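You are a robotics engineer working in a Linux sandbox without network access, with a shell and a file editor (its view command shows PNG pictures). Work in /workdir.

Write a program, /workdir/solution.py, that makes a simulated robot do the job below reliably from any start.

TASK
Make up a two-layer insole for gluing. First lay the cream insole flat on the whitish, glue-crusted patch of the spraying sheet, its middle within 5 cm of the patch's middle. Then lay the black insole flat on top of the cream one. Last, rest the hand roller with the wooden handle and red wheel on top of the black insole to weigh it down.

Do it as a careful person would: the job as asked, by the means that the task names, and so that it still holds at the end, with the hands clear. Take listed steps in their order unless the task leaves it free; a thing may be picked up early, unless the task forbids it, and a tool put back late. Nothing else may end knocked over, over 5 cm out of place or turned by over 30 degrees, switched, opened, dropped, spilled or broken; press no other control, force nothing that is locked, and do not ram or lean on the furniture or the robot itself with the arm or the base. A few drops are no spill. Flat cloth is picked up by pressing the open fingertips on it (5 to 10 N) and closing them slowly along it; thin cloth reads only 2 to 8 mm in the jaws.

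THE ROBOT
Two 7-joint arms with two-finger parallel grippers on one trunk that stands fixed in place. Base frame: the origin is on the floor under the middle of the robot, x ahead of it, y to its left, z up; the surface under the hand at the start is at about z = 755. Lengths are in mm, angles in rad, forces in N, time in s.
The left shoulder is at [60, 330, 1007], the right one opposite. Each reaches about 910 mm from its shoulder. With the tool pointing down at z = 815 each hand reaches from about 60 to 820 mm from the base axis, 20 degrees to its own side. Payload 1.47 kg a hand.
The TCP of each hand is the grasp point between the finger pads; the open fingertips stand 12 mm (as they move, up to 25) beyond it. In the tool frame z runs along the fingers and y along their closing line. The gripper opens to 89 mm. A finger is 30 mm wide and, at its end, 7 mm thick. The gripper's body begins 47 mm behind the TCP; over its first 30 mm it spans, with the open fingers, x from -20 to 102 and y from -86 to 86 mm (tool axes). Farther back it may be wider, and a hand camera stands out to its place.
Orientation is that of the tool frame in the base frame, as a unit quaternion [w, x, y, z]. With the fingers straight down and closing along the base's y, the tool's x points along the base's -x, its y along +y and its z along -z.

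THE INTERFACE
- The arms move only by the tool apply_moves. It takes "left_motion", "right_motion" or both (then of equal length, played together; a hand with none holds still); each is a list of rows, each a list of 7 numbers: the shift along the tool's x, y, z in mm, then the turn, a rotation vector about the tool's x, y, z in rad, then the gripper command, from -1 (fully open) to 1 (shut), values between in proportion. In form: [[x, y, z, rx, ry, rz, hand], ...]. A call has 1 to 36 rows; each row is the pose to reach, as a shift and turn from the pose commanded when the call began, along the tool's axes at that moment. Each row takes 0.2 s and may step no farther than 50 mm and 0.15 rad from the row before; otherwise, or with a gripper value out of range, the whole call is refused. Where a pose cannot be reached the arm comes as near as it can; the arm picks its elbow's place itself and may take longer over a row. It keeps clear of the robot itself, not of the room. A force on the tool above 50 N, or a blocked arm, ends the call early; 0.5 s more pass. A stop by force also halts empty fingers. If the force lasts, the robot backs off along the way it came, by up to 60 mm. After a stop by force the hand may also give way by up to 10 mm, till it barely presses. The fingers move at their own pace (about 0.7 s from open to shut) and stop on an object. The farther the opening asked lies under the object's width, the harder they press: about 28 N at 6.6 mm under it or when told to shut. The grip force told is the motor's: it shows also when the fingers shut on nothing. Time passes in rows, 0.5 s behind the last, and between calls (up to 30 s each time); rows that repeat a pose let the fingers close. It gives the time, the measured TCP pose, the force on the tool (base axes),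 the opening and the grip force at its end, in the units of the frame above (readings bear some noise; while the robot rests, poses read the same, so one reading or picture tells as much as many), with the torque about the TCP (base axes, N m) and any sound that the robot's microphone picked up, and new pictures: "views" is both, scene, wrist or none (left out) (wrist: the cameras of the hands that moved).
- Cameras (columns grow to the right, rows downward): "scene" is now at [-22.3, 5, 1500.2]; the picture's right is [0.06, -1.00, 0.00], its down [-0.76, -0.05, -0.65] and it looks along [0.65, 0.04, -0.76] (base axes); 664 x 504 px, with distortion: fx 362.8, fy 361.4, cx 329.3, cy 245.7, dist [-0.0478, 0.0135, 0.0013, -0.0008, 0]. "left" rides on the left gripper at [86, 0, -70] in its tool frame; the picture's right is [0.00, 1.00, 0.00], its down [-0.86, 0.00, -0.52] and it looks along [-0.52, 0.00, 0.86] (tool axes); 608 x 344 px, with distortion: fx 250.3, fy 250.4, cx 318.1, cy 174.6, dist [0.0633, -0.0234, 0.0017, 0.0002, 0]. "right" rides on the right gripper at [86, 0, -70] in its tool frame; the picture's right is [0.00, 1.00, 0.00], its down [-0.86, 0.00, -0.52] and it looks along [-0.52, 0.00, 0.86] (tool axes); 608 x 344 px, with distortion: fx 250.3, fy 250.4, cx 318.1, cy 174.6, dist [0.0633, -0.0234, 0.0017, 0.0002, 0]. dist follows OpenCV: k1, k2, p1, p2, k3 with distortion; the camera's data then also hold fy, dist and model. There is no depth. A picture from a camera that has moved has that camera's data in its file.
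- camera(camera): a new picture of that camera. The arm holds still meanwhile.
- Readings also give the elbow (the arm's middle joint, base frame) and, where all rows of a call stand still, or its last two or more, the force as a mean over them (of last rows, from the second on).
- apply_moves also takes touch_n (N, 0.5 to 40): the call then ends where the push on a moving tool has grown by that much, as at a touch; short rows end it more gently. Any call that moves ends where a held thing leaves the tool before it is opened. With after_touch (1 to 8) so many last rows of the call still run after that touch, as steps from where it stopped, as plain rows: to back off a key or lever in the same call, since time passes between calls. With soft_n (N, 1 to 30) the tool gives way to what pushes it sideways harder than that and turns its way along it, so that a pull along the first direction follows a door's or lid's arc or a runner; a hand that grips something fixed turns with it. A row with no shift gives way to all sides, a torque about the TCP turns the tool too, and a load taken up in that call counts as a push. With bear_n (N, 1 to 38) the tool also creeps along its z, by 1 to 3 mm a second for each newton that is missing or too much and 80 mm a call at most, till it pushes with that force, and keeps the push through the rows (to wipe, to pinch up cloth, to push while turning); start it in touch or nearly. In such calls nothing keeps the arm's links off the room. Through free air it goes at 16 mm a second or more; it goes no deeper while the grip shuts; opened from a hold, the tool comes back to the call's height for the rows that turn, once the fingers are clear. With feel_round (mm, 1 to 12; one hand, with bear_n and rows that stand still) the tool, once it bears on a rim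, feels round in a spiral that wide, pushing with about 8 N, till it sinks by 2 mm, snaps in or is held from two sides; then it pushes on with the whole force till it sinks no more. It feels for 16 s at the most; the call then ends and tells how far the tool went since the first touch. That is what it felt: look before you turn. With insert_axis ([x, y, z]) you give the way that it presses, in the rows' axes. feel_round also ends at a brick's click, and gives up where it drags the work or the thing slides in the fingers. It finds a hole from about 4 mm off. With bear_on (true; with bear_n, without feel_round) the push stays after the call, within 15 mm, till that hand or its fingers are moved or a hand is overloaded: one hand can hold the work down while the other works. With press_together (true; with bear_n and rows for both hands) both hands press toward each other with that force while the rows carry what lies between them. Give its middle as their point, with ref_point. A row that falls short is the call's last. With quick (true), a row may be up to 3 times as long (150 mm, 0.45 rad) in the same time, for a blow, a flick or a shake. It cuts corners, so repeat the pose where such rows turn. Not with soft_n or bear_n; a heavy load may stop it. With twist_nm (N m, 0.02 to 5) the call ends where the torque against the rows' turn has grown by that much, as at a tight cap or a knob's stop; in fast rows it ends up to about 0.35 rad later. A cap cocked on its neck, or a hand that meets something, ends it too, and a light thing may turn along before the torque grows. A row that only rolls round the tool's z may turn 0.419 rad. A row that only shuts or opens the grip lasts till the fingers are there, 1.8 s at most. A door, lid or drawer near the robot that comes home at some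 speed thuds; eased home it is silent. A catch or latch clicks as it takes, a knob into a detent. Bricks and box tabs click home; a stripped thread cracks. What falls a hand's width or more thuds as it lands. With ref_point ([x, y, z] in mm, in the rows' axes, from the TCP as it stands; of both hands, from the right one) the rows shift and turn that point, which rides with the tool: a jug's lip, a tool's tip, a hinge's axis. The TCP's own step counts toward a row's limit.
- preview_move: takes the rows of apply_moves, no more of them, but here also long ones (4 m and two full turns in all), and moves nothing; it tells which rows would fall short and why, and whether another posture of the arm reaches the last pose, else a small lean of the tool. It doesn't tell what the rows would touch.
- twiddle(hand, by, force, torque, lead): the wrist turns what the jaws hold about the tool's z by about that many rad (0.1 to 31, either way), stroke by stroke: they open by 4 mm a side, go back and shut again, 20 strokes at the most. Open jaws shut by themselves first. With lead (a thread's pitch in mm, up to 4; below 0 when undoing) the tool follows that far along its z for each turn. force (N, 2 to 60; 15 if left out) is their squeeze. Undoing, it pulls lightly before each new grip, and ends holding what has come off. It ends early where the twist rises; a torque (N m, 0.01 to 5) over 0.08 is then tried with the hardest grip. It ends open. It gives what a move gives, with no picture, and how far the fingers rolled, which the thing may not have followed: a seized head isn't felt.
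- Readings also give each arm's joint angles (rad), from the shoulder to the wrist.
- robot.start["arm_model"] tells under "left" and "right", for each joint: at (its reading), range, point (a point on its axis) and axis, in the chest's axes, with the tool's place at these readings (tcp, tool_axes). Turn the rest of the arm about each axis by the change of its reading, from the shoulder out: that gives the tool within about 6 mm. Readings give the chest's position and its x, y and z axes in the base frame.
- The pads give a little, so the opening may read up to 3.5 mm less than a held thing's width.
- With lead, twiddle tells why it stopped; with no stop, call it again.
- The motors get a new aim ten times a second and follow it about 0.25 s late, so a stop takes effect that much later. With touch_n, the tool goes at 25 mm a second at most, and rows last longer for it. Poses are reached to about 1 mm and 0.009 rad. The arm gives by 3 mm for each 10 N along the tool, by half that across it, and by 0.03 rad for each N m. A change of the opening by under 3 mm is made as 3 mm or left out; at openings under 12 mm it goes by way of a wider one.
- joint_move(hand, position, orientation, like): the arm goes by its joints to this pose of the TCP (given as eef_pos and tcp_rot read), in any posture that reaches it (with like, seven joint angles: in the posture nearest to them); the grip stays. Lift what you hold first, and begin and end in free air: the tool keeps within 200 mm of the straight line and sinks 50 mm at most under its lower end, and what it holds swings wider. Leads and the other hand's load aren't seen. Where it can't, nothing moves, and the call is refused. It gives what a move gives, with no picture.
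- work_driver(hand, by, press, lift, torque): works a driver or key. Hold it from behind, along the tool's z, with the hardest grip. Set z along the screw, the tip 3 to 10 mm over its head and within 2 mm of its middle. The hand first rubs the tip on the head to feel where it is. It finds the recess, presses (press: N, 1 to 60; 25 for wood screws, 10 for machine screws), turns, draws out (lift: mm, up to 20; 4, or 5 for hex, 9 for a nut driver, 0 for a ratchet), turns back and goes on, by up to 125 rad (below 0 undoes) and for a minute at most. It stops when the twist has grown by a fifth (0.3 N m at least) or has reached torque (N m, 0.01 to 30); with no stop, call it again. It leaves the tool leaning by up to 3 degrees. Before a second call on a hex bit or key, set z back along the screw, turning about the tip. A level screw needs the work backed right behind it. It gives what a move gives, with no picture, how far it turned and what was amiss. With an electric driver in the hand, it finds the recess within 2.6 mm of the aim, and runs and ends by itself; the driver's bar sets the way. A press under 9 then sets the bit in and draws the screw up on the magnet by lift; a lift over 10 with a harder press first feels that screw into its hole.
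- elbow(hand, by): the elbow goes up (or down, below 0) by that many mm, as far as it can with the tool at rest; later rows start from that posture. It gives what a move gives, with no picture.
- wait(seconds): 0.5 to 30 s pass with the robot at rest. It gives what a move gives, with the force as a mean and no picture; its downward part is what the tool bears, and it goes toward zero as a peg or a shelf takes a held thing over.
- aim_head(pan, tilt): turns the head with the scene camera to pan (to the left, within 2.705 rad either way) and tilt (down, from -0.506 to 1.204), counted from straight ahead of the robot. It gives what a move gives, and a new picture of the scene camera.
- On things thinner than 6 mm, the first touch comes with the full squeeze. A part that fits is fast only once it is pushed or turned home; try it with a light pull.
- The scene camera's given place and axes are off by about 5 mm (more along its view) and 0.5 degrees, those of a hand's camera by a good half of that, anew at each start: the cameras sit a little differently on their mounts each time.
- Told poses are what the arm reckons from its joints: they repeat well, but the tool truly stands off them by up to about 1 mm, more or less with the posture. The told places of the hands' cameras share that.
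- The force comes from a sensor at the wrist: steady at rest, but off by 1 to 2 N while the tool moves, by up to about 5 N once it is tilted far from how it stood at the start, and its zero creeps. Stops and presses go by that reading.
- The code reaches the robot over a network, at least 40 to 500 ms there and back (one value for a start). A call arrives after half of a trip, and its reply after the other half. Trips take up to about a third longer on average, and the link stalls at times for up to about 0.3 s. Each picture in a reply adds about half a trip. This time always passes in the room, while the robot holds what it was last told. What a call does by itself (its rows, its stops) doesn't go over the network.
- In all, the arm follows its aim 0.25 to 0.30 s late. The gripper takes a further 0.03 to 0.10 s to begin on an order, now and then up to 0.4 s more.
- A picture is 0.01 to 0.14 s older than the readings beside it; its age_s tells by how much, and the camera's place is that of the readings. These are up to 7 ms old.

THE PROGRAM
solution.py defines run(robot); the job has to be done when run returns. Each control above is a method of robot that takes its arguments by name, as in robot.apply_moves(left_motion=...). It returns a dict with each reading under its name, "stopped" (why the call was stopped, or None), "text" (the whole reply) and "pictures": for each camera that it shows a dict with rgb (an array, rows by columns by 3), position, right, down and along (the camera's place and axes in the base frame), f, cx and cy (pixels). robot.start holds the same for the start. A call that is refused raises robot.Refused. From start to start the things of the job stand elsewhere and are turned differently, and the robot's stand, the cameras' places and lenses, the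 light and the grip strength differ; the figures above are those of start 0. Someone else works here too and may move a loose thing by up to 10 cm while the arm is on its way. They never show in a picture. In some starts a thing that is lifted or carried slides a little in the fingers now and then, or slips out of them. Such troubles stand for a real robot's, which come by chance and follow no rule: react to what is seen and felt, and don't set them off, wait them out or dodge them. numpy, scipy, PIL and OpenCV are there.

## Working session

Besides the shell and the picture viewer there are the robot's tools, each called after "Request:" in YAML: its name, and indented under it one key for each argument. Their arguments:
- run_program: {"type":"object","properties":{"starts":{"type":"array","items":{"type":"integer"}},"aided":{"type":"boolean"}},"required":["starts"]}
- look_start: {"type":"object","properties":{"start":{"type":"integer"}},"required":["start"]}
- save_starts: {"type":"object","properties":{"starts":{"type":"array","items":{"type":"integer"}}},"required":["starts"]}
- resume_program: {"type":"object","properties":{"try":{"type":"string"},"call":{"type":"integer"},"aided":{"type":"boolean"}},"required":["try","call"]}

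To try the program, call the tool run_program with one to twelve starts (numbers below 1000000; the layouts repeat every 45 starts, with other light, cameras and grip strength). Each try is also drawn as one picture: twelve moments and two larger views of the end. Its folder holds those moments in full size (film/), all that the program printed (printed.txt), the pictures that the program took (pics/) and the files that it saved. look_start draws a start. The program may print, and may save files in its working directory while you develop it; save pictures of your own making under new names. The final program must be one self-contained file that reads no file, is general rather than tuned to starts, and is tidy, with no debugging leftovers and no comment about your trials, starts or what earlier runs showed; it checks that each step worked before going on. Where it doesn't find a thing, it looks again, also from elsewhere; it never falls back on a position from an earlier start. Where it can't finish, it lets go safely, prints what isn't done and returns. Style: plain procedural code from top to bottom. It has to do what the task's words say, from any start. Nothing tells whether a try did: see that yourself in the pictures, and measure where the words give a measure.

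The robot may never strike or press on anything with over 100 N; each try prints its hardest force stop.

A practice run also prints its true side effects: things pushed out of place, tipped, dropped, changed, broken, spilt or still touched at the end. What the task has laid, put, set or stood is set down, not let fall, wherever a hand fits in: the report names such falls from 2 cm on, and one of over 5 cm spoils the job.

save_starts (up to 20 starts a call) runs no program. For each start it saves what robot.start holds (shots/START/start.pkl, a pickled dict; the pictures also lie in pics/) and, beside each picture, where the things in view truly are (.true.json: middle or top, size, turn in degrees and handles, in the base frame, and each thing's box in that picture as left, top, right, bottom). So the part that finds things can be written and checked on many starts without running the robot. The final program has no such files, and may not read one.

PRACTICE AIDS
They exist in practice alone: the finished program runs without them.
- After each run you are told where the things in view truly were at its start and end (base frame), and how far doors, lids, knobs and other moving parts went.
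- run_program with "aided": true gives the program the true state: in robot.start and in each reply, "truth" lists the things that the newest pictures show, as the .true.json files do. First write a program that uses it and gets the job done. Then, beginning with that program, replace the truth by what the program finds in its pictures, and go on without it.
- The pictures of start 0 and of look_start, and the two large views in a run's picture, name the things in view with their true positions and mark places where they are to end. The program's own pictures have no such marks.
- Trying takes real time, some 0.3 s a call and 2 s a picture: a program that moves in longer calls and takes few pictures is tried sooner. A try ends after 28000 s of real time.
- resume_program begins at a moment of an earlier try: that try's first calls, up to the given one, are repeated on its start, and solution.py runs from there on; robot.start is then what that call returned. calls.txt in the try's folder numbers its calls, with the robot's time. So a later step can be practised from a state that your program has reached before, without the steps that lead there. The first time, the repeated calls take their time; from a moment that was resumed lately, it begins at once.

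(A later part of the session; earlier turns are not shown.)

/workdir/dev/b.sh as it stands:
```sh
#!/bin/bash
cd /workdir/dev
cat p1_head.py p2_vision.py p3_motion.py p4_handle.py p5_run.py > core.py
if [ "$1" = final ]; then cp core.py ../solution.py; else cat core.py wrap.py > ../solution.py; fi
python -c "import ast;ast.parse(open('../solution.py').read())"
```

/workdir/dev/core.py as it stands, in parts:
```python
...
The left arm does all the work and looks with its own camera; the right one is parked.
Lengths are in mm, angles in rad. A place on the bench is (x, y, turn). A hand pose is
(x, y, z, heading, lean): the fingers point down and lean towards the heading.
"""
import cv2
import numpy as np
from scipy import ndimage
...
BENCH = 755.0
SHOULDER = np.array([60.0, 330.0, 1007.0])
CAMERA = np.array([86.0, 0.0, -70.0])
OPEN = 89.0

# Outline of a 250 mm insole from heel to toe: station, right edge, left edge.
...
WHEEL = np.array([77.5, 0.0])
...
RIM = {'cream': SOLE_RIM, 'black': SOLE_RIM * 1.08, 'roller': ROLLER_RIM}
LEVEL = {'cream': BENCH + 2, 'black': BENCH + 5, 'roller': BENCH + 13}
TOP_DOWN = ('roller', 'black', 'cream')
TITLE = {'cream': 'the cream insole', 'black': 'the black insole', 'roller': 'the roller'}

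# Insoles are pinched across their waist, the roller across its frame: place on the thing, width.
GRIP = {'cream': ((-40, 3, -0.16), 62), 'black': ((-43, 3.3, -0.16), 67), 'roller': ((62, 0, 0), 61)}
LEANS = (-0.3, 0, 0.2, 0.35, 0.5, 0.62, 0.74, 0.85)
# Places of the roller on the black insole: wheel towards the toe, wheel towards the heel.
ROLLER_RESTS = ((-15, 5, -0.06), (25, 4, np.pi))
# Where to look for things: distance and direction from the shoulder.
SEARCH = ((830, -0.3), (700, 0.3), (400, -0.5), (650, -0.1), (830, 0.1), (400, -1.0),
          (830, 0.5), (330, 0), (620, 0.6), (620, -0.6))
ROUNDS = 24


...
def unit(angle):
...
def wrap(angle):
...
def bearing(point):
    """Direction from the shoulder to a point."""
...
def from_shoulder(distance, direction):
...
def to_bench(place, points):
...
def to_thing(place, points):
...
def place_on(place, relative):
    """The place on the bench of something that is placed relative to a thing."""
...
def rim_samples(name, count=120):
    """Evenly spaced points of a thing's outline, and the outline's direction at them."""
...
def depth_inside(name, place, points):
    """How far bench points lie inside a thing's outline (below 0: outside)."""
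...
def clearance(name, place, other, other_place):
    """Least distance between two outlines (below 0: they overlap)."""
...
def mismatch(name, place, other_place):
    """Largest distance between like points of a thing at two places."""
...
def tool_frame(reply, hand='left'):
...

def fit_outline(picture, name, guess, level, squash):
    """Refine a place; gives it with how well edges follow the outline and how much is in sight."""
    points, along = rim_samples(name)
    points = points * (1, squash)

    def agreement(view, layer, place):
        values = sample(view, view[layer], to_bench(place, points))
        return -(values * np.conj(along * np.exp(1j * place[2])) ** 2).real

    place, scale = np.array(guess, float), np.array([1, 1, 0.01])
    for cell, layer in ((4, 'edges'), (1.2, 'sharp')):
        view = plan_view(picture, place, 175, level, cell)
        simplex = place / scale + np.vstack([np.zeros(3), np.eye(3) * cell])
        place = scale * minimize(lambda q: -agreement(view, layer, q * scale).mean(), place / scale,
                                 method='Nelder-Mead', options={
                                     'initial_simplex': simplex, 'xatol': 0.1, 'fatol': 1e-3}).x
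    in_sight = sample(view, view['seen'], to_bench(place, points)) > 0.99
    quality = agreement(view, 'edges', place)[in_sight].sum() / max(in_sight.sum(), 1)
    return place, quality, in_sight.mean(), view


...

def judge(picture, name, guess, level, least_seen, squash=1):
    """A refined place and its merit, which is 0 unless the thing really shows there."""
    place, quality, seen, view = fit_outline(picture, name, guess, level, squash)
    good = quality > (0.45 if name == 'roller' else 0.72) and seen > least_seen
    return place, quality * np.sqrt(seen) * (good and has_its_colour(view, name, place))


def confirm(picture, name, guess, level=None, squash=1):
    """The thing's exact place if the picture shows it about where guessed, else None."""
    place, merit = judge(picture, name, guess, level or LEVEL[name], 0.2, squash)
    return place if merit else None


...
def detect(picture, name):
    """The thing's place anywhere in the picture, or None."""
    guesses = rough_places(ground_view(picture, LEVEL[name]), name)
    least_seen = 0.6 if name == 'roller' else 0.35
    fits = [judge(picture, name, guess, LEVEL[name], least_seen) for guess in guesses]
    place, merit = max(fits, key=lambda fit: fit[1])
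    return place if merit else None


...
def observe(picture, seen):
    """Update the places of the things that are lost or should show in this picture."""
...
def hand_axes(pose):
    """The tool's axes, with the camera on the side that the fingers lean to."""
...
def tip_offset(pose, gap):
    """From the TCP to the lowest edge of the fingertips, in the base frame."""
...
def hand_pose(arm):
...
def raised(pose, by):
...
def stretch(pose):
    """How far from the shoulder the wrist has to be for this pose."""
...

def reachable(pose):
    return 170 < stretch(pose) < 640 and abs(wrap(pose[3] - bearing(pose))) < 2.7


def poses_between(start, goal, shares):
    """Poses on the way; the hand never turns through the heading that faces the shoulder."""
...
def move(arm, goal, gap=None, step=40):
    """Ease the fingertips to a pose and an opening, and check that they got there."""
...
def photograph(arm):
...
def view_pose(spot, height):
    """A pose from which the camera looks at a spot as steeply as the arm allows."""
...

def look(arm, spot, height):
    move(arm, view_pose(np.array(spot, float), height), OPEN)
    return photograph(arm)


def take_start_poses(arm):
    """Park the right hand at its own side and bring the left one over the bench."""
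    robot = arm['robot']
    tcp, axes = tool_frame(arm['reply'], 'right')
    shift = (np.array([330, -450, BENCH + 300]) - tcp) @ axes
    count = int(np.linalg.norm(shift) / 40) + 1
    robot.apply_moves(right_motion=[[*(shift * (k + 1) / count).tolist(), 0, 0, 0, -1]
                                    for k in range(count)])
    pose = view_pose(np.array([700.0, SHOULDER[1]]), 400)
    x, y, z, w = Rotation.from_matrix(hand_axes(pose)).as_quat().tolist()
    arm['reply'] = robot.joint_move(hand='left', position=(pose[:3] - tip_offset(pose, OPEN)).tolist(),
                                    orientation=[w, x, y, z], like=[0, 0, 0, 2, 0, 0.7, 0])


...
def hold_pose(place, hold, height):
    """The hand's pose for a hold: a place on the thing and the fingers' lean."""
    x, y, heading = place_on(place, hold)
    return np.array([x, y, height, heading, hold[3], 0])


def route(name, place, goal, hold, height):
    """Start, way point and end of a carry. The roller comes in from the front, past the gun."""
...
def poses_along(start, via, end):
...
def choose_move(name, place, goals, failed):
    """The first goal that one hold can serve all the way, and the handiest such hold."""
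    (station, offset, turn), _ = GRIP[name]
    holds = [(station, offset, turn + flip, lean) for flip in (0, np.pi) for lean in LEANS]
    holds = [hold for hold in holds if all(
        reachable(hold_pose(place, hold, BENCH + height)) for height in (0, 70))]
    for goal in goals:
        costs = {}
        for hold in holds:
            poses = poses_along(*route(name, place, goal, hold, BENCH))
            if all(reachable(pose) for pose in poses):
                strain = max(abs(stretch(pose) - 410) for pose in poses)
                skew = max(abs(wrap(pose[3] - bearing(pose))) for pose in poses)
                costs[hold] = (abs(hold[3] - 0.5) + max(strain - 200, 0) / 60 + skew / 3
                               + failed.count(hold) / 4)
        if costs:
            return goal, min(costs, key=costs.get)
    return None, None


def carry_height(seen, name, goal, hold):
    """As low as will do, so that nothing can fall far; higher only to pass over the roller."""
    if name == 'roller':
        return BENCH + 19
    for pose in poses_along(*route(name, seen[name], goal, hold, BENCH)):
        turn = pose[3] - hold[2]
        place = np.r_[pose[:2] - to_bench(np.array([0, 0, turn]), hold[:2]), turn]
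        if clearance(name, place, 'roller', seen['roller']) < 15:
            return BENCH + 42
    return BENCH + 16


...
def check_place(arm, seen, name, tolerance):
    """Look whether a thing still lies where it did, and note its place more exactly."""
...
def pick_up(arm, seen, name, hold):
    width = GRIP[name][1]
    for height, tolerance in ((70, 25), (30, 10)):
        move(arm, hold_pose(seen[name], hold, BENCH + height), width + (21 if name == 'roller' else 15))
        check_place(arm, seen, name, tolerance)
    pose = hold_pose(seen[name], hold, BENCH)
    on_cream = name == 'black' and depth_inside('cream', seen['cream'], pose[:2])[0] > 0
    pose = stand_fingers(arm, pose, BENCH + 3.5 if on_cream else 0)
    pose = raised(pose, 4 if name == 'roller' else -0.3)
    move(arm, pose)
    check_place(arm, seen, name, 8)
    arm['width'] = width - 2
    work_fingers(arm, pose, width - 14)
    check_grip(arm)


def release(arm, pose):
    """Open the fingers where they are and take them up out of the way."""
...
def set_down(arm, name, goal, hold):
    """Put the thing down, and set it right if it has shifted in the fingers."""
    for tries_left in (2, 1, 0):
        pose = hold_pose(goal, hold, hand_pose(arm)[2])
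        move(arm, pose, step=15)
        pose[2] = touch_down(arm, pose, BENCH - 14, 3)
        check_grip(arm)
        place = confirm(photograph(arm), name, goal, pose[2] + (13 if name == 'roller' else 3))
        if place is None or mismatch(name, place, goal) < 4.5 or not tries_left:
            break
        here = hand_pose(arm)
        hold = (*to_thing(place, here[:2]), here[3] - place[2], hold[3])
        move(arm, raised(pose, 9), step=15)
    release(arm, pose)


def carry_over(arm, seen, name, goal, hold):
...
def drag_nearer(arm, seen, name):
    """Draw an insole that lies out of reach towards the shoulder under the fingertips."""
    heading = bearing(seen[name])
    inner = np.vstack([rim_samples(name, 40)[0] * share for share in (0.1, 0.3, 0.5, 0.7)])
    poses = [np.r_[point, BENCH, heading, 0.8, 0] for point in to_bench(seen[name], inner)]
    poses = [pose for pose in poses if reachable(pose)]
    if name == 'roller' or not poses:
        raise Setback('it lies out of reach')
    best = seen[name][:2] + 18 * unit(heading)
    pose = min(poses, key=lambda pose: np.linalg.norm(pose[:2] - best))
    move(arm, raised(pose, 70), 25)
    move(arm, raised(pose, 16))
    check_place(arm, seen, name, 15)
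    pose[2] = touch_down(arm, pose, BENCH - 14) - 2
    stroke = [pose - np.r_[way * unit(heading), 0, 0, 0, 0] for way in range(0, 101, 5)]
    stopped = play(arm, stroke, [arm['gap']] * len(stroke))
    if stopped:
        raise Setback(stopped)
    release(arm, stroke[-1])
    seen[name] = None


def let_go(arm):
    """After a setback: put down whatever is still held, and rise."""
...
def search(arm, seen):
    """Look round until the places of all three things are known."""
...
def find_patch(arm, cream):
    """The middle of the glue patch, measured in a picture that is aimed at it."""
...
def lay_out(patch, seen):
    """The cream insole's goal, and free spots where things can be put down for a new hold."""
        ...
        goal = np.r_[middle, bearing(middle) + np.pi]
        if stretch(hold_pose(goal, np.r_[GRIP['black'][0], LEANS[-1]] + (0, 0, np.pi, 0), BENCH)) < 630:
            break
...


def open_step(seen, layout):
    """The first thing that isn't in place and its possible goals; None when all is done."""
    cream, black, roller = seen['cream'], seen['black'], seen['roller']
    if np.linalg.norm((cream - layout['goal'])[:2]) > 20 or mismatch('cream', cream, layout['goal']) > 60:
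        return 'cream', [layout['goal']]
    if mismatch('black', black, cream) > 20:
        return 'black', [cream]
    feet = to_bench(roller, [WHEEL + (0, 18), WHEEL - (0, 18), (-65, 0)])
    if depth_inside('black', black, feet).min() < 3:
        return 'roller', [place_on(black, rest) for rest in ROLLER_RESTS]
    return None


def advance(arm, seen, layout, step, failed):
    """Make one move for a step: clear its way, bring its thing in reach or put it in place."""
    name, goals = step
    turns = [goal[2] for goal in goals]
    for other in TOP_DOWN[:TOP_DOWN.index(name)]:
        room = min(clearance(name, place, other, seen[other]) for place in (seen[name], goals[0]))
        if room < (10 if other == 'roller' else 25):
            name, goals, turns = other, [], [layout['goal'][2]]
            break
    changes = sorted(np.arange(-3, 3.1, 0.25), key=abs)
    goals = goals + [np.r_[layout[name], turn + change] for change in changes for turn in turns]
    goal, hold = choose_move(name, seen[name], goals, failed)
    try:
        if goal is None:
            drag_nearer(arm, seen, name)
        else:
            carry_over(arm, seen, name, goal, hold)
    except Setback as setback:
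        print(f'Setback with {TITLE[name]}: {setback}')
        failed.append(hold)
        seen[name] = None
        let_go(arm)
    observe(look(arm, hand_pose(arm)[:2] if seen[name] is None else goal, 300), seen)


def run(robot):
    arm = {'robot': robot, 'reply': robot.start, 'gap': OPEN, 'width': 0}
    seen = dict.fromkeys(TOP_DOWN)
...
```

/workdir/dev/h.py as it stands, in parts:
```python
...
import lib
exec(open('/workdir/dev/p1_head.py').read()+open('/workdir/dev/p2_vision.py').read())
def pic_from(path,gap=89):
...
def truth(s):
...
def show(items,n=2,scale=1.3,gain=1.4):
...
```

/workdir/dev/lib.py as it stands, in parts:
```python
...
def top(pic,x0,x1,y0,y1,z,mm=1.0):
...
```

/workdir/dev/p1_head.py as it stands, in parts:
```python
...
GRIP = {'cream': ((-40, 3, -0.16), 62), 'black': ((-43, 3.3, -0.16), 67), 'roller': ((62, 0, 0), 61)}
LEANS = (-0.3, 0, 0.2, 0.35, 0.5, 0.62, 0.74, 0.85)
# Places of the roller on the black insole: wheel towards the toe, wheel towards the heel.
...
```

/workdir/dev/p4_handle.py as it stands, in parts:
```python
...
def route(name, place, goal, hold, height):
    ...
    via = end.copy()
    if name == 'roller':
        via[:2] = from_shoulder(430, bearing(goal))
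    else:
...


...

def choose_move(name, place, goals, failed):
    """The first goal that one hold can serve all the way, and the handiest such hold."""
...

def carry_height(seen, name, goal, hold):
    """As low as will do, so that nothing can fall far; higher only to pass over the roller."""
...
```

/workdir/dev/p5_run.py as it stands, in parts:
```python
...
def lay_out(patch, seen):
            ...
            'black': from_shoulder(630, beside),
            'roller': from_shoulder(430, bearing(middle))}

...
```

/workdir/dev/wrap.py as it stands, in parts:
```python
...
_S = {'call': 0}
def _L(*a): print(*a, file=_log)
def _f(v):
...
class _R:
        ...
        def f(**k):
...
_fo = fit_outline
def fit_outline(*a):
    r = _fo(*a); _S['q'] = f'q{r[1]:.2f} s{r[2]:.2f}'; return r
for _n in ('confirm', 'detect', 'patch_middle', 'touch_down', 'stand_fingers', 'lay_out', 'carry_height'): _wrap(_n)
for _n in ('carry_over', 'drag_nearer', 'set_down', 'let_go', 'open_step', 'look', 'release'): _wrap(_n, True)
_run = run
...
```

```bash
cd /workdir/dev; cp -r /workdir/dev /workdir/dev_bak1; python - <<'E'
def sub(f,a,b):
    s=open(f).read(); assert s.count(a)==1,(f,a,s.count(a)); open(f,'w').write(s.replace(a,b))
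sub('p1_head.py','''Lengths are in mm, angles in rad. A place on the bench is (x, y, turn). A hand pose is
(x, y, z, heading, lean): the fingers point down and lean towards the heading.
''','''Lengths are in mm, angles in rad. A place on the bench is (x, y, turn). A hand pose is
(x, y, z, heading, lean, roll): x, y, z is the lowest edge of the fingertips, which point
down, lean towards the heading and are rolled about it. A hold is (station, offset, turn,
width, lean): where on a thing the fingers take it, how wide it is there and how they lean.
''')
sub('p1_head.py','''# Insoles are pinched across their waist, the roller across its frame: place on the thing, width.
GRIP = {'cream': ((-40, 3, -0.16), 62), 'black': ((-43, 3.3, -0.16), 67), 'roller': ((62, 0, 0), 61)}
''','''# Insoles are pinched across their waist, the roller across its frame or where it balances.
GRIPS = {'cream': ((-40, 3, np.pi - 0.16, 62), (-40, 3, -0.16, 62)),
         'black': ((-43, 3.3, np.pi - 0.16, 67), (-43, 3.3, -0.16, 67)),
         'roller': ((73, 0, np.pi, 61), (19, 0, 0, 21))}
''')
sub('p1_head.py','''# Places of the roller on the black insole: wheel towards the toe, wheel towards the heel.
ROLLER_RESTS = ((-15, 5, -0.06), (25, 4, np.pi))
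''','''# The roller's place on the black insole, with its wheel on the broad forefoot.
ROLLER_REST = (-15, 5, -0.06)
''')
sub('p1_head.py','''ROUNDS = 24
''','''EASY_JOINTS = [0, 0, 0, 2, 0, 0.7, 0]
ROUNDS = 30
''')
sub('p2_vision.py','''def judge(picture, name, guess, level, least_seen, squash=1):
    """A refined place and its merit, which is 0 unless the thing really shows there."""
    place, quality, seen, view = fit_outline(picture, name, guess, level, squash)''','''def judge(picture, name, guess, least_seen):
    """A refined place and its merit, which is 0 unless the thing really shows there."""
    place, quality, seen, view = fit_outline(picture, name, guess, LEVEL[name])''')
sub('p2_vision.py','def fit_outline(picture, name, guess, level, squash):','def fit_outline(picture, name, guess, level, squash=1):')
sub('p2_vision.py','def confirm(picture, name, guess, level=None, squash=1):','def confirm(picture, name, guess):')
sub('p2_vision.py','judge(picture, name, guess, level or LEVEL[name], 0.2, squash)','judge(picture, name, guess, 0.2)')
sub('p2_vision.py','judge(picture, name, guess, LEVEL[name], least_seen)','judge(picture, name, guess, least_seen)')

sub('p3_motion.py','''def reachable(pose):
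    return 170 < stretch(pose) < 640 and abs(wrap(pose[3] - bearing(pose))) < 2.7
''','''def skew(pose):
    return abs(wrap(pose[3] - bearing(pose)))


def reachable(pose):
    """Fingers that lean about as far as the forearm can't turn much, or the wrist would flip."""
    radius = np.linalg.norm(pose[:2] - SHOULDER[:2])
    forearm = np.interp(radius, (400, 600, 720, 840), (0.35, 0.5, 0.65, 0.85))
    return 175 < stretch(pose) < 640 and skew(pose) < (2.7 if abs(pose[4]) < forearm - 0.1 else 0.8)
''')
sub('p3_motion.py','''def look(arm, spot, height):
    move(arm, view_pose(np.array(spot, float), height), OPEN)
    return photograph(arm)


def take_start_poses(arm):
    """Park the right hand at its own side and bring the left one over the bench."""
    robot = arm['robot']
    tcp, axes = tool_frame(arm['reply'], 'right')
    shift = (np.array([330, -450, BENCH + 300]) - tcp) @ axes
    count = int(np.linalg.norm(shift) / 40) + 1
    robot.apply_moves(right_motion=[[*(shift * (k + 1) / count).tolist(), 0, 0, 0, -1]
                                    for k in range(count)])
    pose = view_pose(np.array([700.0, SHOULDER[1]]), 400)
    x, y, z, w = Rotation.from_matrix(hand_axes(pose)).as_quat().tolist()
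    arm['reply'] = robot.joint_move(hand='left', position=(pose[:3] - tip_offset(pose, OPEN)).tolist(),
                                    orientation=[w, x, y, z], like=[0, 0, 0, 2, 0, 0.7, 0])
''','''def shift_hand(arm, hand, position):
    """Take an open hand straight to a position, without turning it."""
    tcp, axes = tool_frame(arm['reply'], hand)
    shift = (position - tcp) @ axes
    count = int(np.linalg.norm(shift) / 35) + 1
    rows = [[*(shift * (k + 1) / count).tolist(), 0, 0, 0, -1] for k in range(count)]
    arm['reply'] = arm['robot'].apply_moves(**{hand + '_motion': rows})


def untwist(arm):
    """Bring the left arm into an easy posture, high over the clear part of the bench."""
    pose = view_pose(from_shoulder(600, 0), 400)
    position = pose[:3] - tip_offset(pose, OPEN)
    x, y, z, w = Rotation.from_matrix(hand_axes(pose)).as_quat().tolist()
    shift_hand(arm, 'left', position)
    arm['gap'] = OPEN
    arm['reply'] = arm['robot'].joint_move(hand='left', position=position.tolist(),
                                           orientation=[w, x, y, z], like=EASY_JOINTS)


def look(arm, spot, height):
    twist = np.abs(arm['reply']['left_joint angles'])
    if max(twist[2], twist[4]) > 1.3 or skew(hand_pose(arm)) > 2.75:
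        untwist(arm)
    move(arm, view_pose(np.array(spot, float), height), OPEN)
    return photograph(arm)
''')

sub('p4_handle.py','''    """The hand's pose for a hold: a place on the thing and the fingers' lean."""
    x, y, heading = place_on(place, hold)
    return np.array([x, y, height, heading, hold[3], 0])''','''    x, y, heading = place_on(place, hold)
    return np.array([x, y, height, heading, hold[4], 0])''')
sub('p4_handle.py','''    (station, offset, turn), _ = GRIP[name]
    holds = [(station, offset, turn + flip, lean) for flip in (0, np.pi) for lean in LEANS]
''','''    holds = [(*grip, lean) for grip in GRIPS[name] for lean in LEANS]
''')
sub('p4_handle.py','''                skew = max(abs(wrap(pose[3] - bearing(pose))) for pose in poses)
                costs[hold] = (abs(hold[3] - 0.5) + max(strain - 200, 0) / 60 + skew / 3
                               + failed.count(hold) / 4)''','''                costs[hold] = (abs(hold[4] - 0.4) + max(strain - 200, 0) / 60
                               + max(map(skew, poses)) / 3 + failed.count(hold) / 4)''')
sub('p4_handle.py','return BENCH + 19','return BENCH + 22')
sub('p4_handle.py','''    width = GRIP[name][1]
''','''    width = hold[3]
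''')
sub('p4_handle.py','check_place(arm, seen, name, 8)','check_place(arm, seen, name, 12)')
sub('p4_handle.py','''    """Put the thing down, and set it right if it has shifted in the fingers."""''','''    """Put the thing down; an insole that has slid along the fingers is set right first."""''')
sub('p4_handle.py','''        place = confirm(photograph(arm), name, goal, pose[2] + (13 if name == 'roller' else 3))
        if place is None or mismatch(name, place, goal) < 4.5 or not tries_left:
            break
        here = hand_pose(arm)
        hold = (*to_thing(place, here[:2]), here[3] - place[2], hold[3])
        move(arm, raised(pose, 9), step=15)''','''        if name == 'roller' or not tries_left:
            break
        place, quality, _, _ = fit_outline(photograph(arm), name, goal, pose[2] + 3, PINCHED)
        station = to_thing(place, pose[:2])[0]
        if quality < 0.75 or abs(station - hold[0]) < 5:
            break
        hold = (station, *hold[1:])
        move(arm, raised(pose, 9), step=15)''')
sub('p1_head.py','''LEANS =''','''# Share of its width that an insole keeps while it is pinched.
PINCHED = 0.8
LEANS =''')
sub('p5_run.py','''hold_pose(goal, np.r_[GRIP['black'][0], LEANS[-1]] + (0, 0, np.pi, 0), BENCH)''','''hold_pose(goal, (*GRIPS['black'][0], LEANS[-1]), BENCH)''')
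s=open('p5_run.py').read()
s=s[:s.index('def open_step')]+'''def open_step(seen, layout):
    """The first thing that isn't in place, and its goal; None when all is done."""
    cream, black, roller = seen['cream'], seen['black'], seen['roller']
    goal = layout['goal']
    if np.linalg.norm(cream[:2] - goal[:2]) > 20 or mismatch('cream', cream, goal) > 60:
        return 'cream', goal
    if mismatch('black', black, cream) > 20:
        return 'black', cream
    feet = to_bench(roller, [WHEEL + (0, 18), WHEEL - (0, 18), (-65, 0)])
    if depth_inside('black', black, feet).min() < 3:
        return 'roller', place_on(black, ROLLER_REST)
    return None


def plan_move(seen, layout, name, goal, failed):
    """The next move for a step: clear its way, turn its thing or put that in place."""
    goals, turn = [goal], goal[2]
    for other in TOP_DOWN[:TOP_DOWN.index(name)]:
        room = min(clearance(name, place, other, seen[other]) for place in (seen[name], goal))
        if room < (10 if other == 'roller' else 25):
            name, goals = other, []
            break
    goals += [np.r_[layout[name], turn + change] for change in sorted(np.arange(-12, 13) / 4, key=abs)]
    return name, *choose_move(name, seen[name], goals, failed)


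def advance(arm, seen, name, goal, hold, failed):
    """Make a planned move; gives the spot where its outcome will show."""
    try:
        if hold is None:
            drag_nearer(arm, seen, name)
        else:
            carry_over(arm, seen, name, goal, hold)
            return goal
    except Setback as setback:
        print(f'Setback with {TITLE[name]}: {setback}')
        failed.append(hold)
        let_go(arm)
    seen[name] = None
    return hand_pose(arm)


def run(robot):
    arm = {'robot': robot, 'reply': robot.start, 'gap': OPEN, 'width': 0}
    seen = dict.fromkeys(TOP_DOWN)
    layout, spot, failed, troubles = None, None, [], 0
    step = ('cream', None)
    for _ in range(ROUNDS):
        try:
            if spot is None:
                shift_hand(arm, 'right', PARKED)
                untwist(arm)
            else:
                observe(look(arm, spot, 300), seen)
            search(arm, seen)
            layout = layout or lay_out(find_patch(arm, seen['cream']), seen)
            step = open_step(seen, layout)
            if step is None or failed.count(None) > 4:
                break
            spot = advance(arm, seen, *plan_move(seen, layout, *step, failed), failed)
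        except (Setback, robot.Refused) as trouble:
            print('Trouble:', trouble)
            let_go(arm)
            troubles += 1
            if troubles == 4:
                break
    if step is None:
        print('Done: the cream insole lies on the patch, the black one on it, the roller on top.')
    else:
        for name in TOP_DOWN[TOP_DOWN.index(step[0])::-1]:
            print(f'Not done: {TITLE[name]} is not in its place.')
'''
open('p5_run.py','w').write(s)
sub('p4_handle.py','''    release(arm, stroke[-1])
    seen[name] = None
''','''    release(arm, stroke[-1])
''')
sub('p1_head.py','''OPEN = 89.0
''','''PARKED = np.array([330.0, -450.0, BENCH + 300])
OPEN = 89.0
''')
E
cat > plan.py <<'E'
from h import truth
from core import *
import sys
GUN=np.array([(-105,-35),(-200,-22),(-235,-25),(-268,-68),(-268,-100),(-225,-240),(-180,-240),(-120,-110)],np.float32)
def gun_clear(name,place,goal,hold,patch):
    g=GUN+np.float32(patch[:2]); a,v,e=route(name,place,goal,hold,BENCH); sh=np.linspace(0,1,25); m=999
    for pose in [*poses_between(a,v,sh),*poses_between(v,e,sh)]:
        turn=pose[3]-hold[2]; pl=np.r_[pose[:2]-to_bench(np.array([0,0,turn]),hold[:2]),turn]
        pts=np.vstack([to_bench(pl,rim_samples(name,40)[0]),to_bench(pose[[0,1,3]],[(x,y*(hold[3]/2+22)) for x in(-10,30) for y in(-1,1)])])
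        m=min(m,min(-cv2.pointPolygonTest(g,(float(x),float(y)),True) for x,y in pts))
    return m
def sim(T,verbose=True):
    seen={n:T[n].copy() for n in TOP_DOWN}
    layout=lay_out(T['patch'][:2]+(10,-8),seen); o=''; worst=999
    for k in range(12):
        step=open_step(seen,layout)
        if step is None: break
        name,goal,hold=plan_move(seen,layout,*step,[])
        if goal is None:
            o+=f'| DRAG {name[0]} '
            if name=='roller': o+='FAIL'; break
            seen[name]=seen[name]-np.r_[55*unit(bearing(seen[name])),0]
        else:
            st=[stretch(p) for p in poses_along(*route(name,seen[name],goal,hold,BENCH))]
            g=gun_clear(name,seen[name],goal,hold,T['patch']); worst=min(worst,g)
            o+=f'| {name[0]}{"" if goal is step[1] else "(st)"}{"*" if hold[2]<1 else ""} l{hold[4]} {min(st):.0f}-{max(st):.0f}{" HI" if carry_height(seen,name,goal,hold)>BENCH+30 else ""}{" GUN%.0f"%g if g<22 else ""} '; seen[name]=goal
    else: o+='FAIL'
    return o,worst
if __name__=='__main__':
    for s in range(35): print(s,sim(truth(s))[0])
E
./b.sh; python plan.py
```

```text
0 | b(st) l0.35 526-602 | c l0.5 502-614 | b l0.62 494-597 | r l0.2 214-581 
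1 | c l0.5 502-614 | b(st)* l0.2 553-612 | b(st) l0.35 538-538 | b(st) l0.35 538-538 | b(st) l0.35 538-538 | b(st) l0.35 538-538 | b(st) l0.35 538-538 | b(st) l0.35 538-538 | b(st) l0.35 538-538 | b(st) l0.35 538-538 | b(st) l0.35 538-538 | b(st) l0.35 538-538 FAIL
2 | c l0.5 502-614 | b(st)* l0.2 589-630 | b l0.62 494-597 | r l0.2 318-581 
3 | c l0.62 488-612 | b(st)* l0.2 413-610 | b(st) l0.35 539-539 | b(st) l0.35 539-539 | b(st) l0.35 539-539 | b(st) l0.35 539-539 | b(st) l0.35 539-539 | b(st) l0.35 539-539 | b(st) l0.35 539-539 | b(st) l0.35 539-539 | b(st) l0.35 539-539 | b(st) l0.35 539-539 FAIL
4 | c l0.62 488-612 | b l0.5 539-635 | r l0.2 318-598 GUN12 
5 | c l0.5 502-614 | b(st) l0.2 452-561 | b l0.62 494-597 | r(st)* l0 225-354 | r l0.35 241-546 
6 | c l0.5 500-600 | b l0.62 575-616 | r l0.2 314-566 GUN16 
7 | c l0.5 500-600 | b l0.35 487-633 | r l0.2 246-566 GUN11 
8 | c l0.74 515-611 | DRAG b | b(st)* l0.2 616-640 | b l0.74 486-614 | r l0.2 244-614 GUN14 
9 | b(st) l0.74 490-608 | c l0.85 512-625 | b l0.85 479-628 | r l0.2 317-639 
10 | c l0.62 488-612 | b(st)* l0.2 566-618 | b(st) l0.35 538-538 | b(st) l0.35 538-538 | b(st) l0.35 538-538 | b(st) l0.35 538-538 | b(st) l0.35 538-538 | b(st) l0.35 538-538 | b(st) l0.35 538-538 | b(st) l0.35 538-538 | b(st) l0.35 538-538 | b(st) l0.35 538-538 FAIL
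11 | c l0.5 502-614 | b l0.62 554-597 | r l0.2 282-581 
12 | c l0.5 502-614 | DRAG b | DRAG b | b l0.5 538-634 | r l0.2 227-581 
13 | c l0.85 512-625 | b(st) l0 587-615 | b l0.85 479-628 | r l0.2 318-639 
14 | c l0.5 502-614 | b(st)* l0.2 586-632 | b l0.62 494-597 | r l0.2 272-581 
15 | c l0.5 502-614 | b(st)* l0.2 455-616 | b l0.62 494-597 | r l0 181-617 
16 | c l0.5 502-614 | DRAG b | DRAG b | b(st) l0.35 519-592 | b l0.62 494-597 | r l0.2 316-581 GUN13 
17 | c l0.85 512-625 | b(st) l0.2 561-620 | b(st) l0.35 538-538 | b(st) l0.35 538-538 | b(st) l0.35 538-538 | b(st) l0.35 538-538 | b(st) l0.35 538-538 | b(st) l0.35 538-538 | b(st) l0.35 538-538 | b(st) l0.35 538-538 | b(st) l0.35 538-538 | b(st) l0.35 538-538 FAIL
18 | c l0.62 488-612 | b l0.5 560-635 | r l0.2 261-598 
19 | c l0.62 488-612 | b l0.5 567-635 | r l0.2 229-598 
20 | c l0.5 500-600 | b l0.35 495-633 | DRAG r FAIL
21 | c l0.5 500-600 | b(st) l0 587-615 | b l0.5 508-603 | r l0.2 296-566 GUN-12 
22 | c l0.5 502-614 | b(st) l0.35 532-543 | b l0.62 493-597 | r(st)* l0.2 238-388 | r l0.35 241-546 
23 | c l0.5 451-614 | b l0.62 553-597 | r l0.2 318-581 GUN-2 
24 | c l0.5 502-614 | DRAG b | b l0.5 554-617 | r l0 190-617 
25 | c l0.5 500-600 | b l0.35 513-633 | r(st)* l0.2 227-388 | r l0.35 241-531 GUN16 
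26 | c l0.85 506-614 | DRAG b | DRAG b | DRAG b | b(st) l0.5 517-604 | b l0.85 478-617 | r l0.2 262-628 GUN21 
27 | c l0.5 502-614 | b l0.62 481-597 | r(st) l-0.3 200-421 | r l0.35 212-546 
28 | c l0.5 502-614 | b(st)* l0.2 590-629 | b l0.62 494-597 | r l0.2 291-581 GUN3 
29 | c l0.85 506-614 | DRAG b | b(st) l0.35 537-585 | b l0.85 478-617 | r l0.2 318-628 GUN21 
30 | c l0.74 515-611 | b(st) l0.2 535-588 | b l0.74 486-614 | r l0.2 294-614 GUN14 
31 | c l0.85 506-614 | DRAG b | b l0.85 547-617 | r l0.2 318-628 GUN21 
32 | c l0.62 488-612 | b(st)* l0.2 586-631 | b l0.62 497-615 | r l0.2 296-598 
33 | c l0.85 506-614 | b l0.85 611-639 | r l0.35 229-593 GUN21 
34 | c l0.5 502-614 | b l0.62 506-597 | r l0 216-617 
```

```bash
cd /workdir/dev; cat > ed.py <<'E'
def sub(f,a,b):
    s=open(f).read(); assert s.count(a)==1,(f,a,s.count(a)); open(f,'w').write(s.replace(a,b))
E
python - <<'E'
from ed import sub
sub('p3_motion.py','''    """Fingers that lean about as far as the forearm can't turn much, or the wrist would flip."""
    radius = np.linalg.norm(pose[:2] - SHOULDER[:2])
    forearm = np.interp(radius, (400, 600, 720, 840), (0.35, 0.5, 0.65, 0.85))
    return 175 < stretch(pose) < 640 and skew(pose) < (2.7 if abs(pose[4]) < forearm - 0.1 else 0.8)
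''','''    """Near the shoulder, fingers that lean well aside would make the wrist flip over."""
    near = np.linalg.norm(pose[:2] - SHOULDER[:2]) < 520
    flips = near and pose[4] > 0.25 and 0.6 < skew(pose) < 1.5
    return 175 < stretch(pose) < 640 and skew(pose) < 2.7 and not flips
''')
sub('p1_head.py','LEANS = (-0.3, 0, 0.2,','LEANS = (-0.2, 0, 0.2,')
sub('p4_handle.py','from_shoulder(430, bearing(goal))','from_shoulder(370, bearing(goal) + 0.06)')
sub('p5_run.py','''    goals, turn = [goal], goal[2]
''','''    goals = [goal]
''')
sub('p5_run.py','''    goals += [np.r_[layout[name], turn''','''    turn = bearing(layout[name]) + np.pi
    goals += [np.r_[layout[name], turn''')
sub('p5_run.py',"'roller': from_shoulder(430, bearing(middle))}","'roller': from_shoulder(420, bearing(middle))}")
sub('plan.py','''def sim(''','''def void_clear(name,place,goal,hold,patch):
    a,v,e=route(name,place,goal,hold,BENCH); sh=np.linspace(0,1,25); m=[]
    for pose in [*poses_between(a,v,sh),*poses_between(v,e,sh)]:
        turn=pose[3]-hold[2]; pl=np.r_[pose[:2]-to_bench(np.array([0,0,turn]),hold[:2]),turn]
        c=to_bench(pl,(25 if name=='roller' else 0,0))-patch[:2]+(785,85)
        m.append(max(c[0]-480,327-c[1]))
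    return min(m),m[0]
def sim(''')
sub('plan.py','''; seen[name]=goal''','''
            v=void_clear(name,seen[name],goal,hold,T['patch'])
            if v[0]<40 and v[0]<v[1]-5: o+='VOID%.0f(%.0f) '%v
            seen[name]=goal''')
E
./b.sh; python plan.py
```

```text
0 | b(st) l0.35 515-602 | c l0.5 502-614 | b l0.62 477-597 | r l0.2 214-581 
1 | c l0.5 502-614 | b(st) l0.2 557-621 | b l0.62 474-597 | r(st)* l0 228-328 | r l0.35 223-546 
2 | c l0.5 502-614 | b(st)* l0.2 589-635 | b l0.62 490-597 | r l0.2 258-581 
3 | c l0.62 488-612 | b(st)* l0 448-591 | b l0.62 485-615 | r(st)* l0.2 322-370 | r l0.35 223-564 
4 | c l0.62 488-612 | b l0.62 519-615 | r l0.2 258-598 
5 | c l0.5 502-614 | b l0.62 451-597 | r(st)* l0 225-328 | r l0.35 223-546 
6 | c l0.5 500-600 | b l0.62 575-616 | r l0.2 258-566 GUN20 
7 | c l0.5 500-600 | b l0.5 459-603 | r l0.2 246-566 GUN20 
8 | c l0.74 515-611 | b(st)* l0.74 524-634 | b l0.74 504-614 | r l0.2 242-614 GUN17 
9 | b(st) l0.74 463-608 | c l0.85 512-625 | b l0.85 454-628 | r l0.2 258-639 
10 | c l0.62 488-612 | b(st)* l0 591-599 | b l0.62 489-615 | r l0.2 258-598 
11 | c l0.5 502-614 | b l0.62 554-597 | r l0.2 257-581 
12 | c l0.5 502-614 | DRAG b | DRAG b | b l0.5 538-634 | r l0.2 227-581 
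13 | c l0.85 512-625 | b(st) l0 597-615 | b l0.85 454-628 | r l0.2 258-639 
14 | c l0.5 502-614 | b(st)* l0.2 587-637 | b l0.62 490-597 | r l0.2 236-581 
15 | c l0.5 502-614 | b(st)* l0 488-591 | b l0.62 490-597 | r l0 181-617 
16 | c l0.5 502-614 | DRAG b | DRAG b | b l0.62 501-600 | r l0.2 258-581 
17 | c l0.85 512-625 | b(st) l0.2 562-620 | b l0.85 454-628 | r l0.35 225-604 
18 | c l0.62 488-612 | b l0.62 540-628 | r l0.2 244-598 
19 | c l0.62 488-612 | b l0.62 549-615 | r l0.2 229-598 
20 | c l0.5 500-600 | b l0.5 469-603 | r(st)* l0.5 207-436 | r l0.35 223-531 GUN20 
21 | c l0.5 500-600 | b(st) l0 597-615 | b l0.5 495-603 | r l0.2 257-566 GUN20 
22 | c l0.5 502-614 | b l0.62 498-597 | r(st) l-0.2 196-334 | r l0.35 201-546 
23 | c l0.5 451-614 | b l0.62 553-597 | r l0.2 258-581 
24 | c l0.5 502-614 | DRAG b | b l0.62 536-602 | r l0 190-617 
25 | c l0.5 500-600 | b l0.5 483-603 | r(st)* l0.2 227-362 | r l0.35 223-531 GUN20 
26 | c l0.85 506-614 | DRAG b | DRAG b | b l0.85 563-639 | r l0.2 242-628 
27 | c l0.5 502-614 | b l0.62 481-597 | r(st) l-0.2 175-334 | r l0.35 201-546 
28 | c l0.5 502-614 | b(st) l0 597-621 | b l0.62 477-597 | r l0.2 256-581 
29 | c l0.85 506-614 | DRAG b | b l0.85 514-617 | r l0.2 258-628 
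30 | c l0.74 515-611 | b(st) l0.2 542-588 | b l0.74 463-614 | r l0.2 258-614 GUN17 
31 | c l0.85 506-614 | DRAG b | b l0.85 547-617 | r l0.2 258-628 
32 | c l0.62 488-612 | b(st)* l0.2 587-636 | b l0.62 491-615 | r l0.2 255-598 
33 | c l0.85 506-614 | b l0.85 611-639 | r l0.2 251-628 
34 | c l0.5 502-614 | b l0.62 506-597 | r l0 216-617 
```

```bash
cd /workdir/dev; cat > mc.py <<'E'
from plan import *
import re
rng=np.random.default_rng(1); bad=0;N=0
for s in range(35):
  for k in range(12):
    T=truth(s); n=TOP_DOWN[k%3]
    d=rng.uniform(30,100)*unit(rng.uniform(0,6.28)); T[n]=T[n]+np.r_[d,rng.uniform(-0.9,0.9)]
    c=T[n][:2]-T['patch'][:2]+(785,85)
    if (c[0]<520 and c[1]>290) or c[0]<250: continue
    if max(cv2.pointPolygonTest(GUN+np.float32(T['patch'][:2]),(float(x),float(y)),True) for x,y in to_bench(T[n],RIM[n]))>-5: continue
    N+=1; o,w=sim(T)
    if 'FAIL' in o or w<8 or 'VOID' in o: bad+=1; print(s,n,T[n].round(1),o)
print(bad,N)
E
python mc.py | cut -c1-250
```

```text
15 roller [285.  186.6   2.4] | c l0.5 502-614 | b(st)* l0 488-591 | b l0.62 490-597 | DRAG r FAIL
20 roller [308.2 205.3   2.3] | c l0.5 500-600 | b l0.5 469-603 | DRAG r FAIL
22 roller [291.5 211.6   2.9] | c l0.5 502-614 | b l0.62 498-597 | DRAG r FAIL
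27 roller [272.  219.   -3.2] | c l0.5 502-614 | b l0.62 481-597 | DRAG r FAIL
4 397
```

```bash
cd /workdir/dev; python - <<'E'
from ed import sub
sub('p1_head.py',"""'roller': ((73, 0, np.pi, 61), (19, 0, 0, 21))}""","""'roller': ((73, 0, np.pi, 61), (19, 0, 0, 21), (31, 0, np.pi, 21))}""")
sub('p1_head.py',"""or where it balances.
""","""or where it balances.
# The first grip puts a thing in its place; the others serve to turn it or to move it aside.
""")
s=open('p4_handle.py').read()
a=s.index('def choose_move'); b=s.index('def carry_height')
s=s[:a]+'''def choose_hold(name, place, goal, grips, failed):
    """The handiest hold that serves all the way from a place to a goal, or None."""
    costs = {}
    for hold in [(*grip, lean) for grip in grips for lean in LEANS]:
        poses = poses_along(*route(name, place, goal, hold, BENCH))
        if all(map(reachable, [raised(poses[0], 70), *poses])):
            strain = max(abs(stretch(pose) - 410) for pose in poses)
            costs[hold] = (abs(hold[4] - 0.4) + max(strain - 200, 0) / 60 + max(map(skew, poses)) / 3
                           + grips.index(hold[:4]) / 5 + failed.count(hold) / 4)
    return min(costs, key=costs.get, default=None)


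'''+s[b:]
open('p4_handle.py','w').write(s)
s=open('p5_run.py').read()
a=s.index('def plan_move'); b=s.index('def advance')
s=s[:a]+'''def plan_move(seen, layout, name, goal, failed):
    """The next move for a step: clear its way, put its thing in place or first turn that."""
    in_the_way = [other for other in TOP_DOWN[:TOP_DOWN.index(name)] for place in (seen[name], goal)
                  if clearance(name, place, other, seen[other]) < (10 if other == 'roller' else 25)]
    if in_the_way:
        name, hold = in_the_way[0], None
    else:
        hold = choose_hold(name, seen[name], goal, GRIPS[name][:1], failed)
    for turn in sorted(np.arange(-12, 13) / 4, key=abs):
        if hold is not None:
            break
        goal = np.r_[layout[name], bearing(layout[name]) + np.pi + turn]
        hold = choose_hold(name, seen[name], goal, GRIPS[name], failed)
    return name, goal, hold


'''+s[b:]
open('p5_run.py','w').write(s)
sub('plan.py','if goal is None:','if hold is None:')
sub('wrap.py',"for _n in ('carry_over',","for _n in ('untwist', 'carry_over',")
sub('wrap.py',"def fit_outline(*a):\n    r = _fo(*a); _S['q'] = f'q{r[1]:.2f} s{r[2]:.2f}'; return r","def fit_outline(*a):\n    r = _fo(*a); _S['q'] = f'q{r[1]:.2f} s{r[2]:.2f}'\n    if len(a) > 4: _L('   inhand', _f(r[0]), _S['q'])\n    return r")
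E
./b.sh; time python plan.py | grep -E 'r\(st|FAIL'; python mc.py | cut -c1-250
```

```text
1 | c l0.5 502-614 | b(st) l0.2 557-621 | b l0.62 474-597 | r(st)* l0 228-328 | r l0.35 223-546 
3 | c l0.62 488-612 | b(st)* l0 448-591 | b l0.62 485-615 | r(st)* l0.2 322-370 | r l0.35 223-564 
5 | c l0.5 502-614 | b l0.62 451-597 | r(st)* l0 225-328 | r l0.35 223-546 
20 | c l0.5 500-600 | b l0.5 469-603 | r(st)* l0.5 207-436 | r l0.35 223-531 GUN20 
22 | c l0.5 502-614 | b l0.62 498-597 | r(st) l-0.2 196-334 | r l0.35 201-546 
25 | c l0.5 500-600 | b l0.5 483-603 | r(st)* l0.2 227-362 | r l0.35 223-531 GUN20 
27 | c l0.5 502-614 | b l0.62 481-597 | r(st) l-0.2 212-353 | r l0.35 201-546 
27 roller [272.  219.   -3.2] | c l0.5 502-614 | b l0.62 481-597 | DRAG r FAIL
1 397
real	0m2.121s
user	0m2.258s
sys	0m0.048s
```

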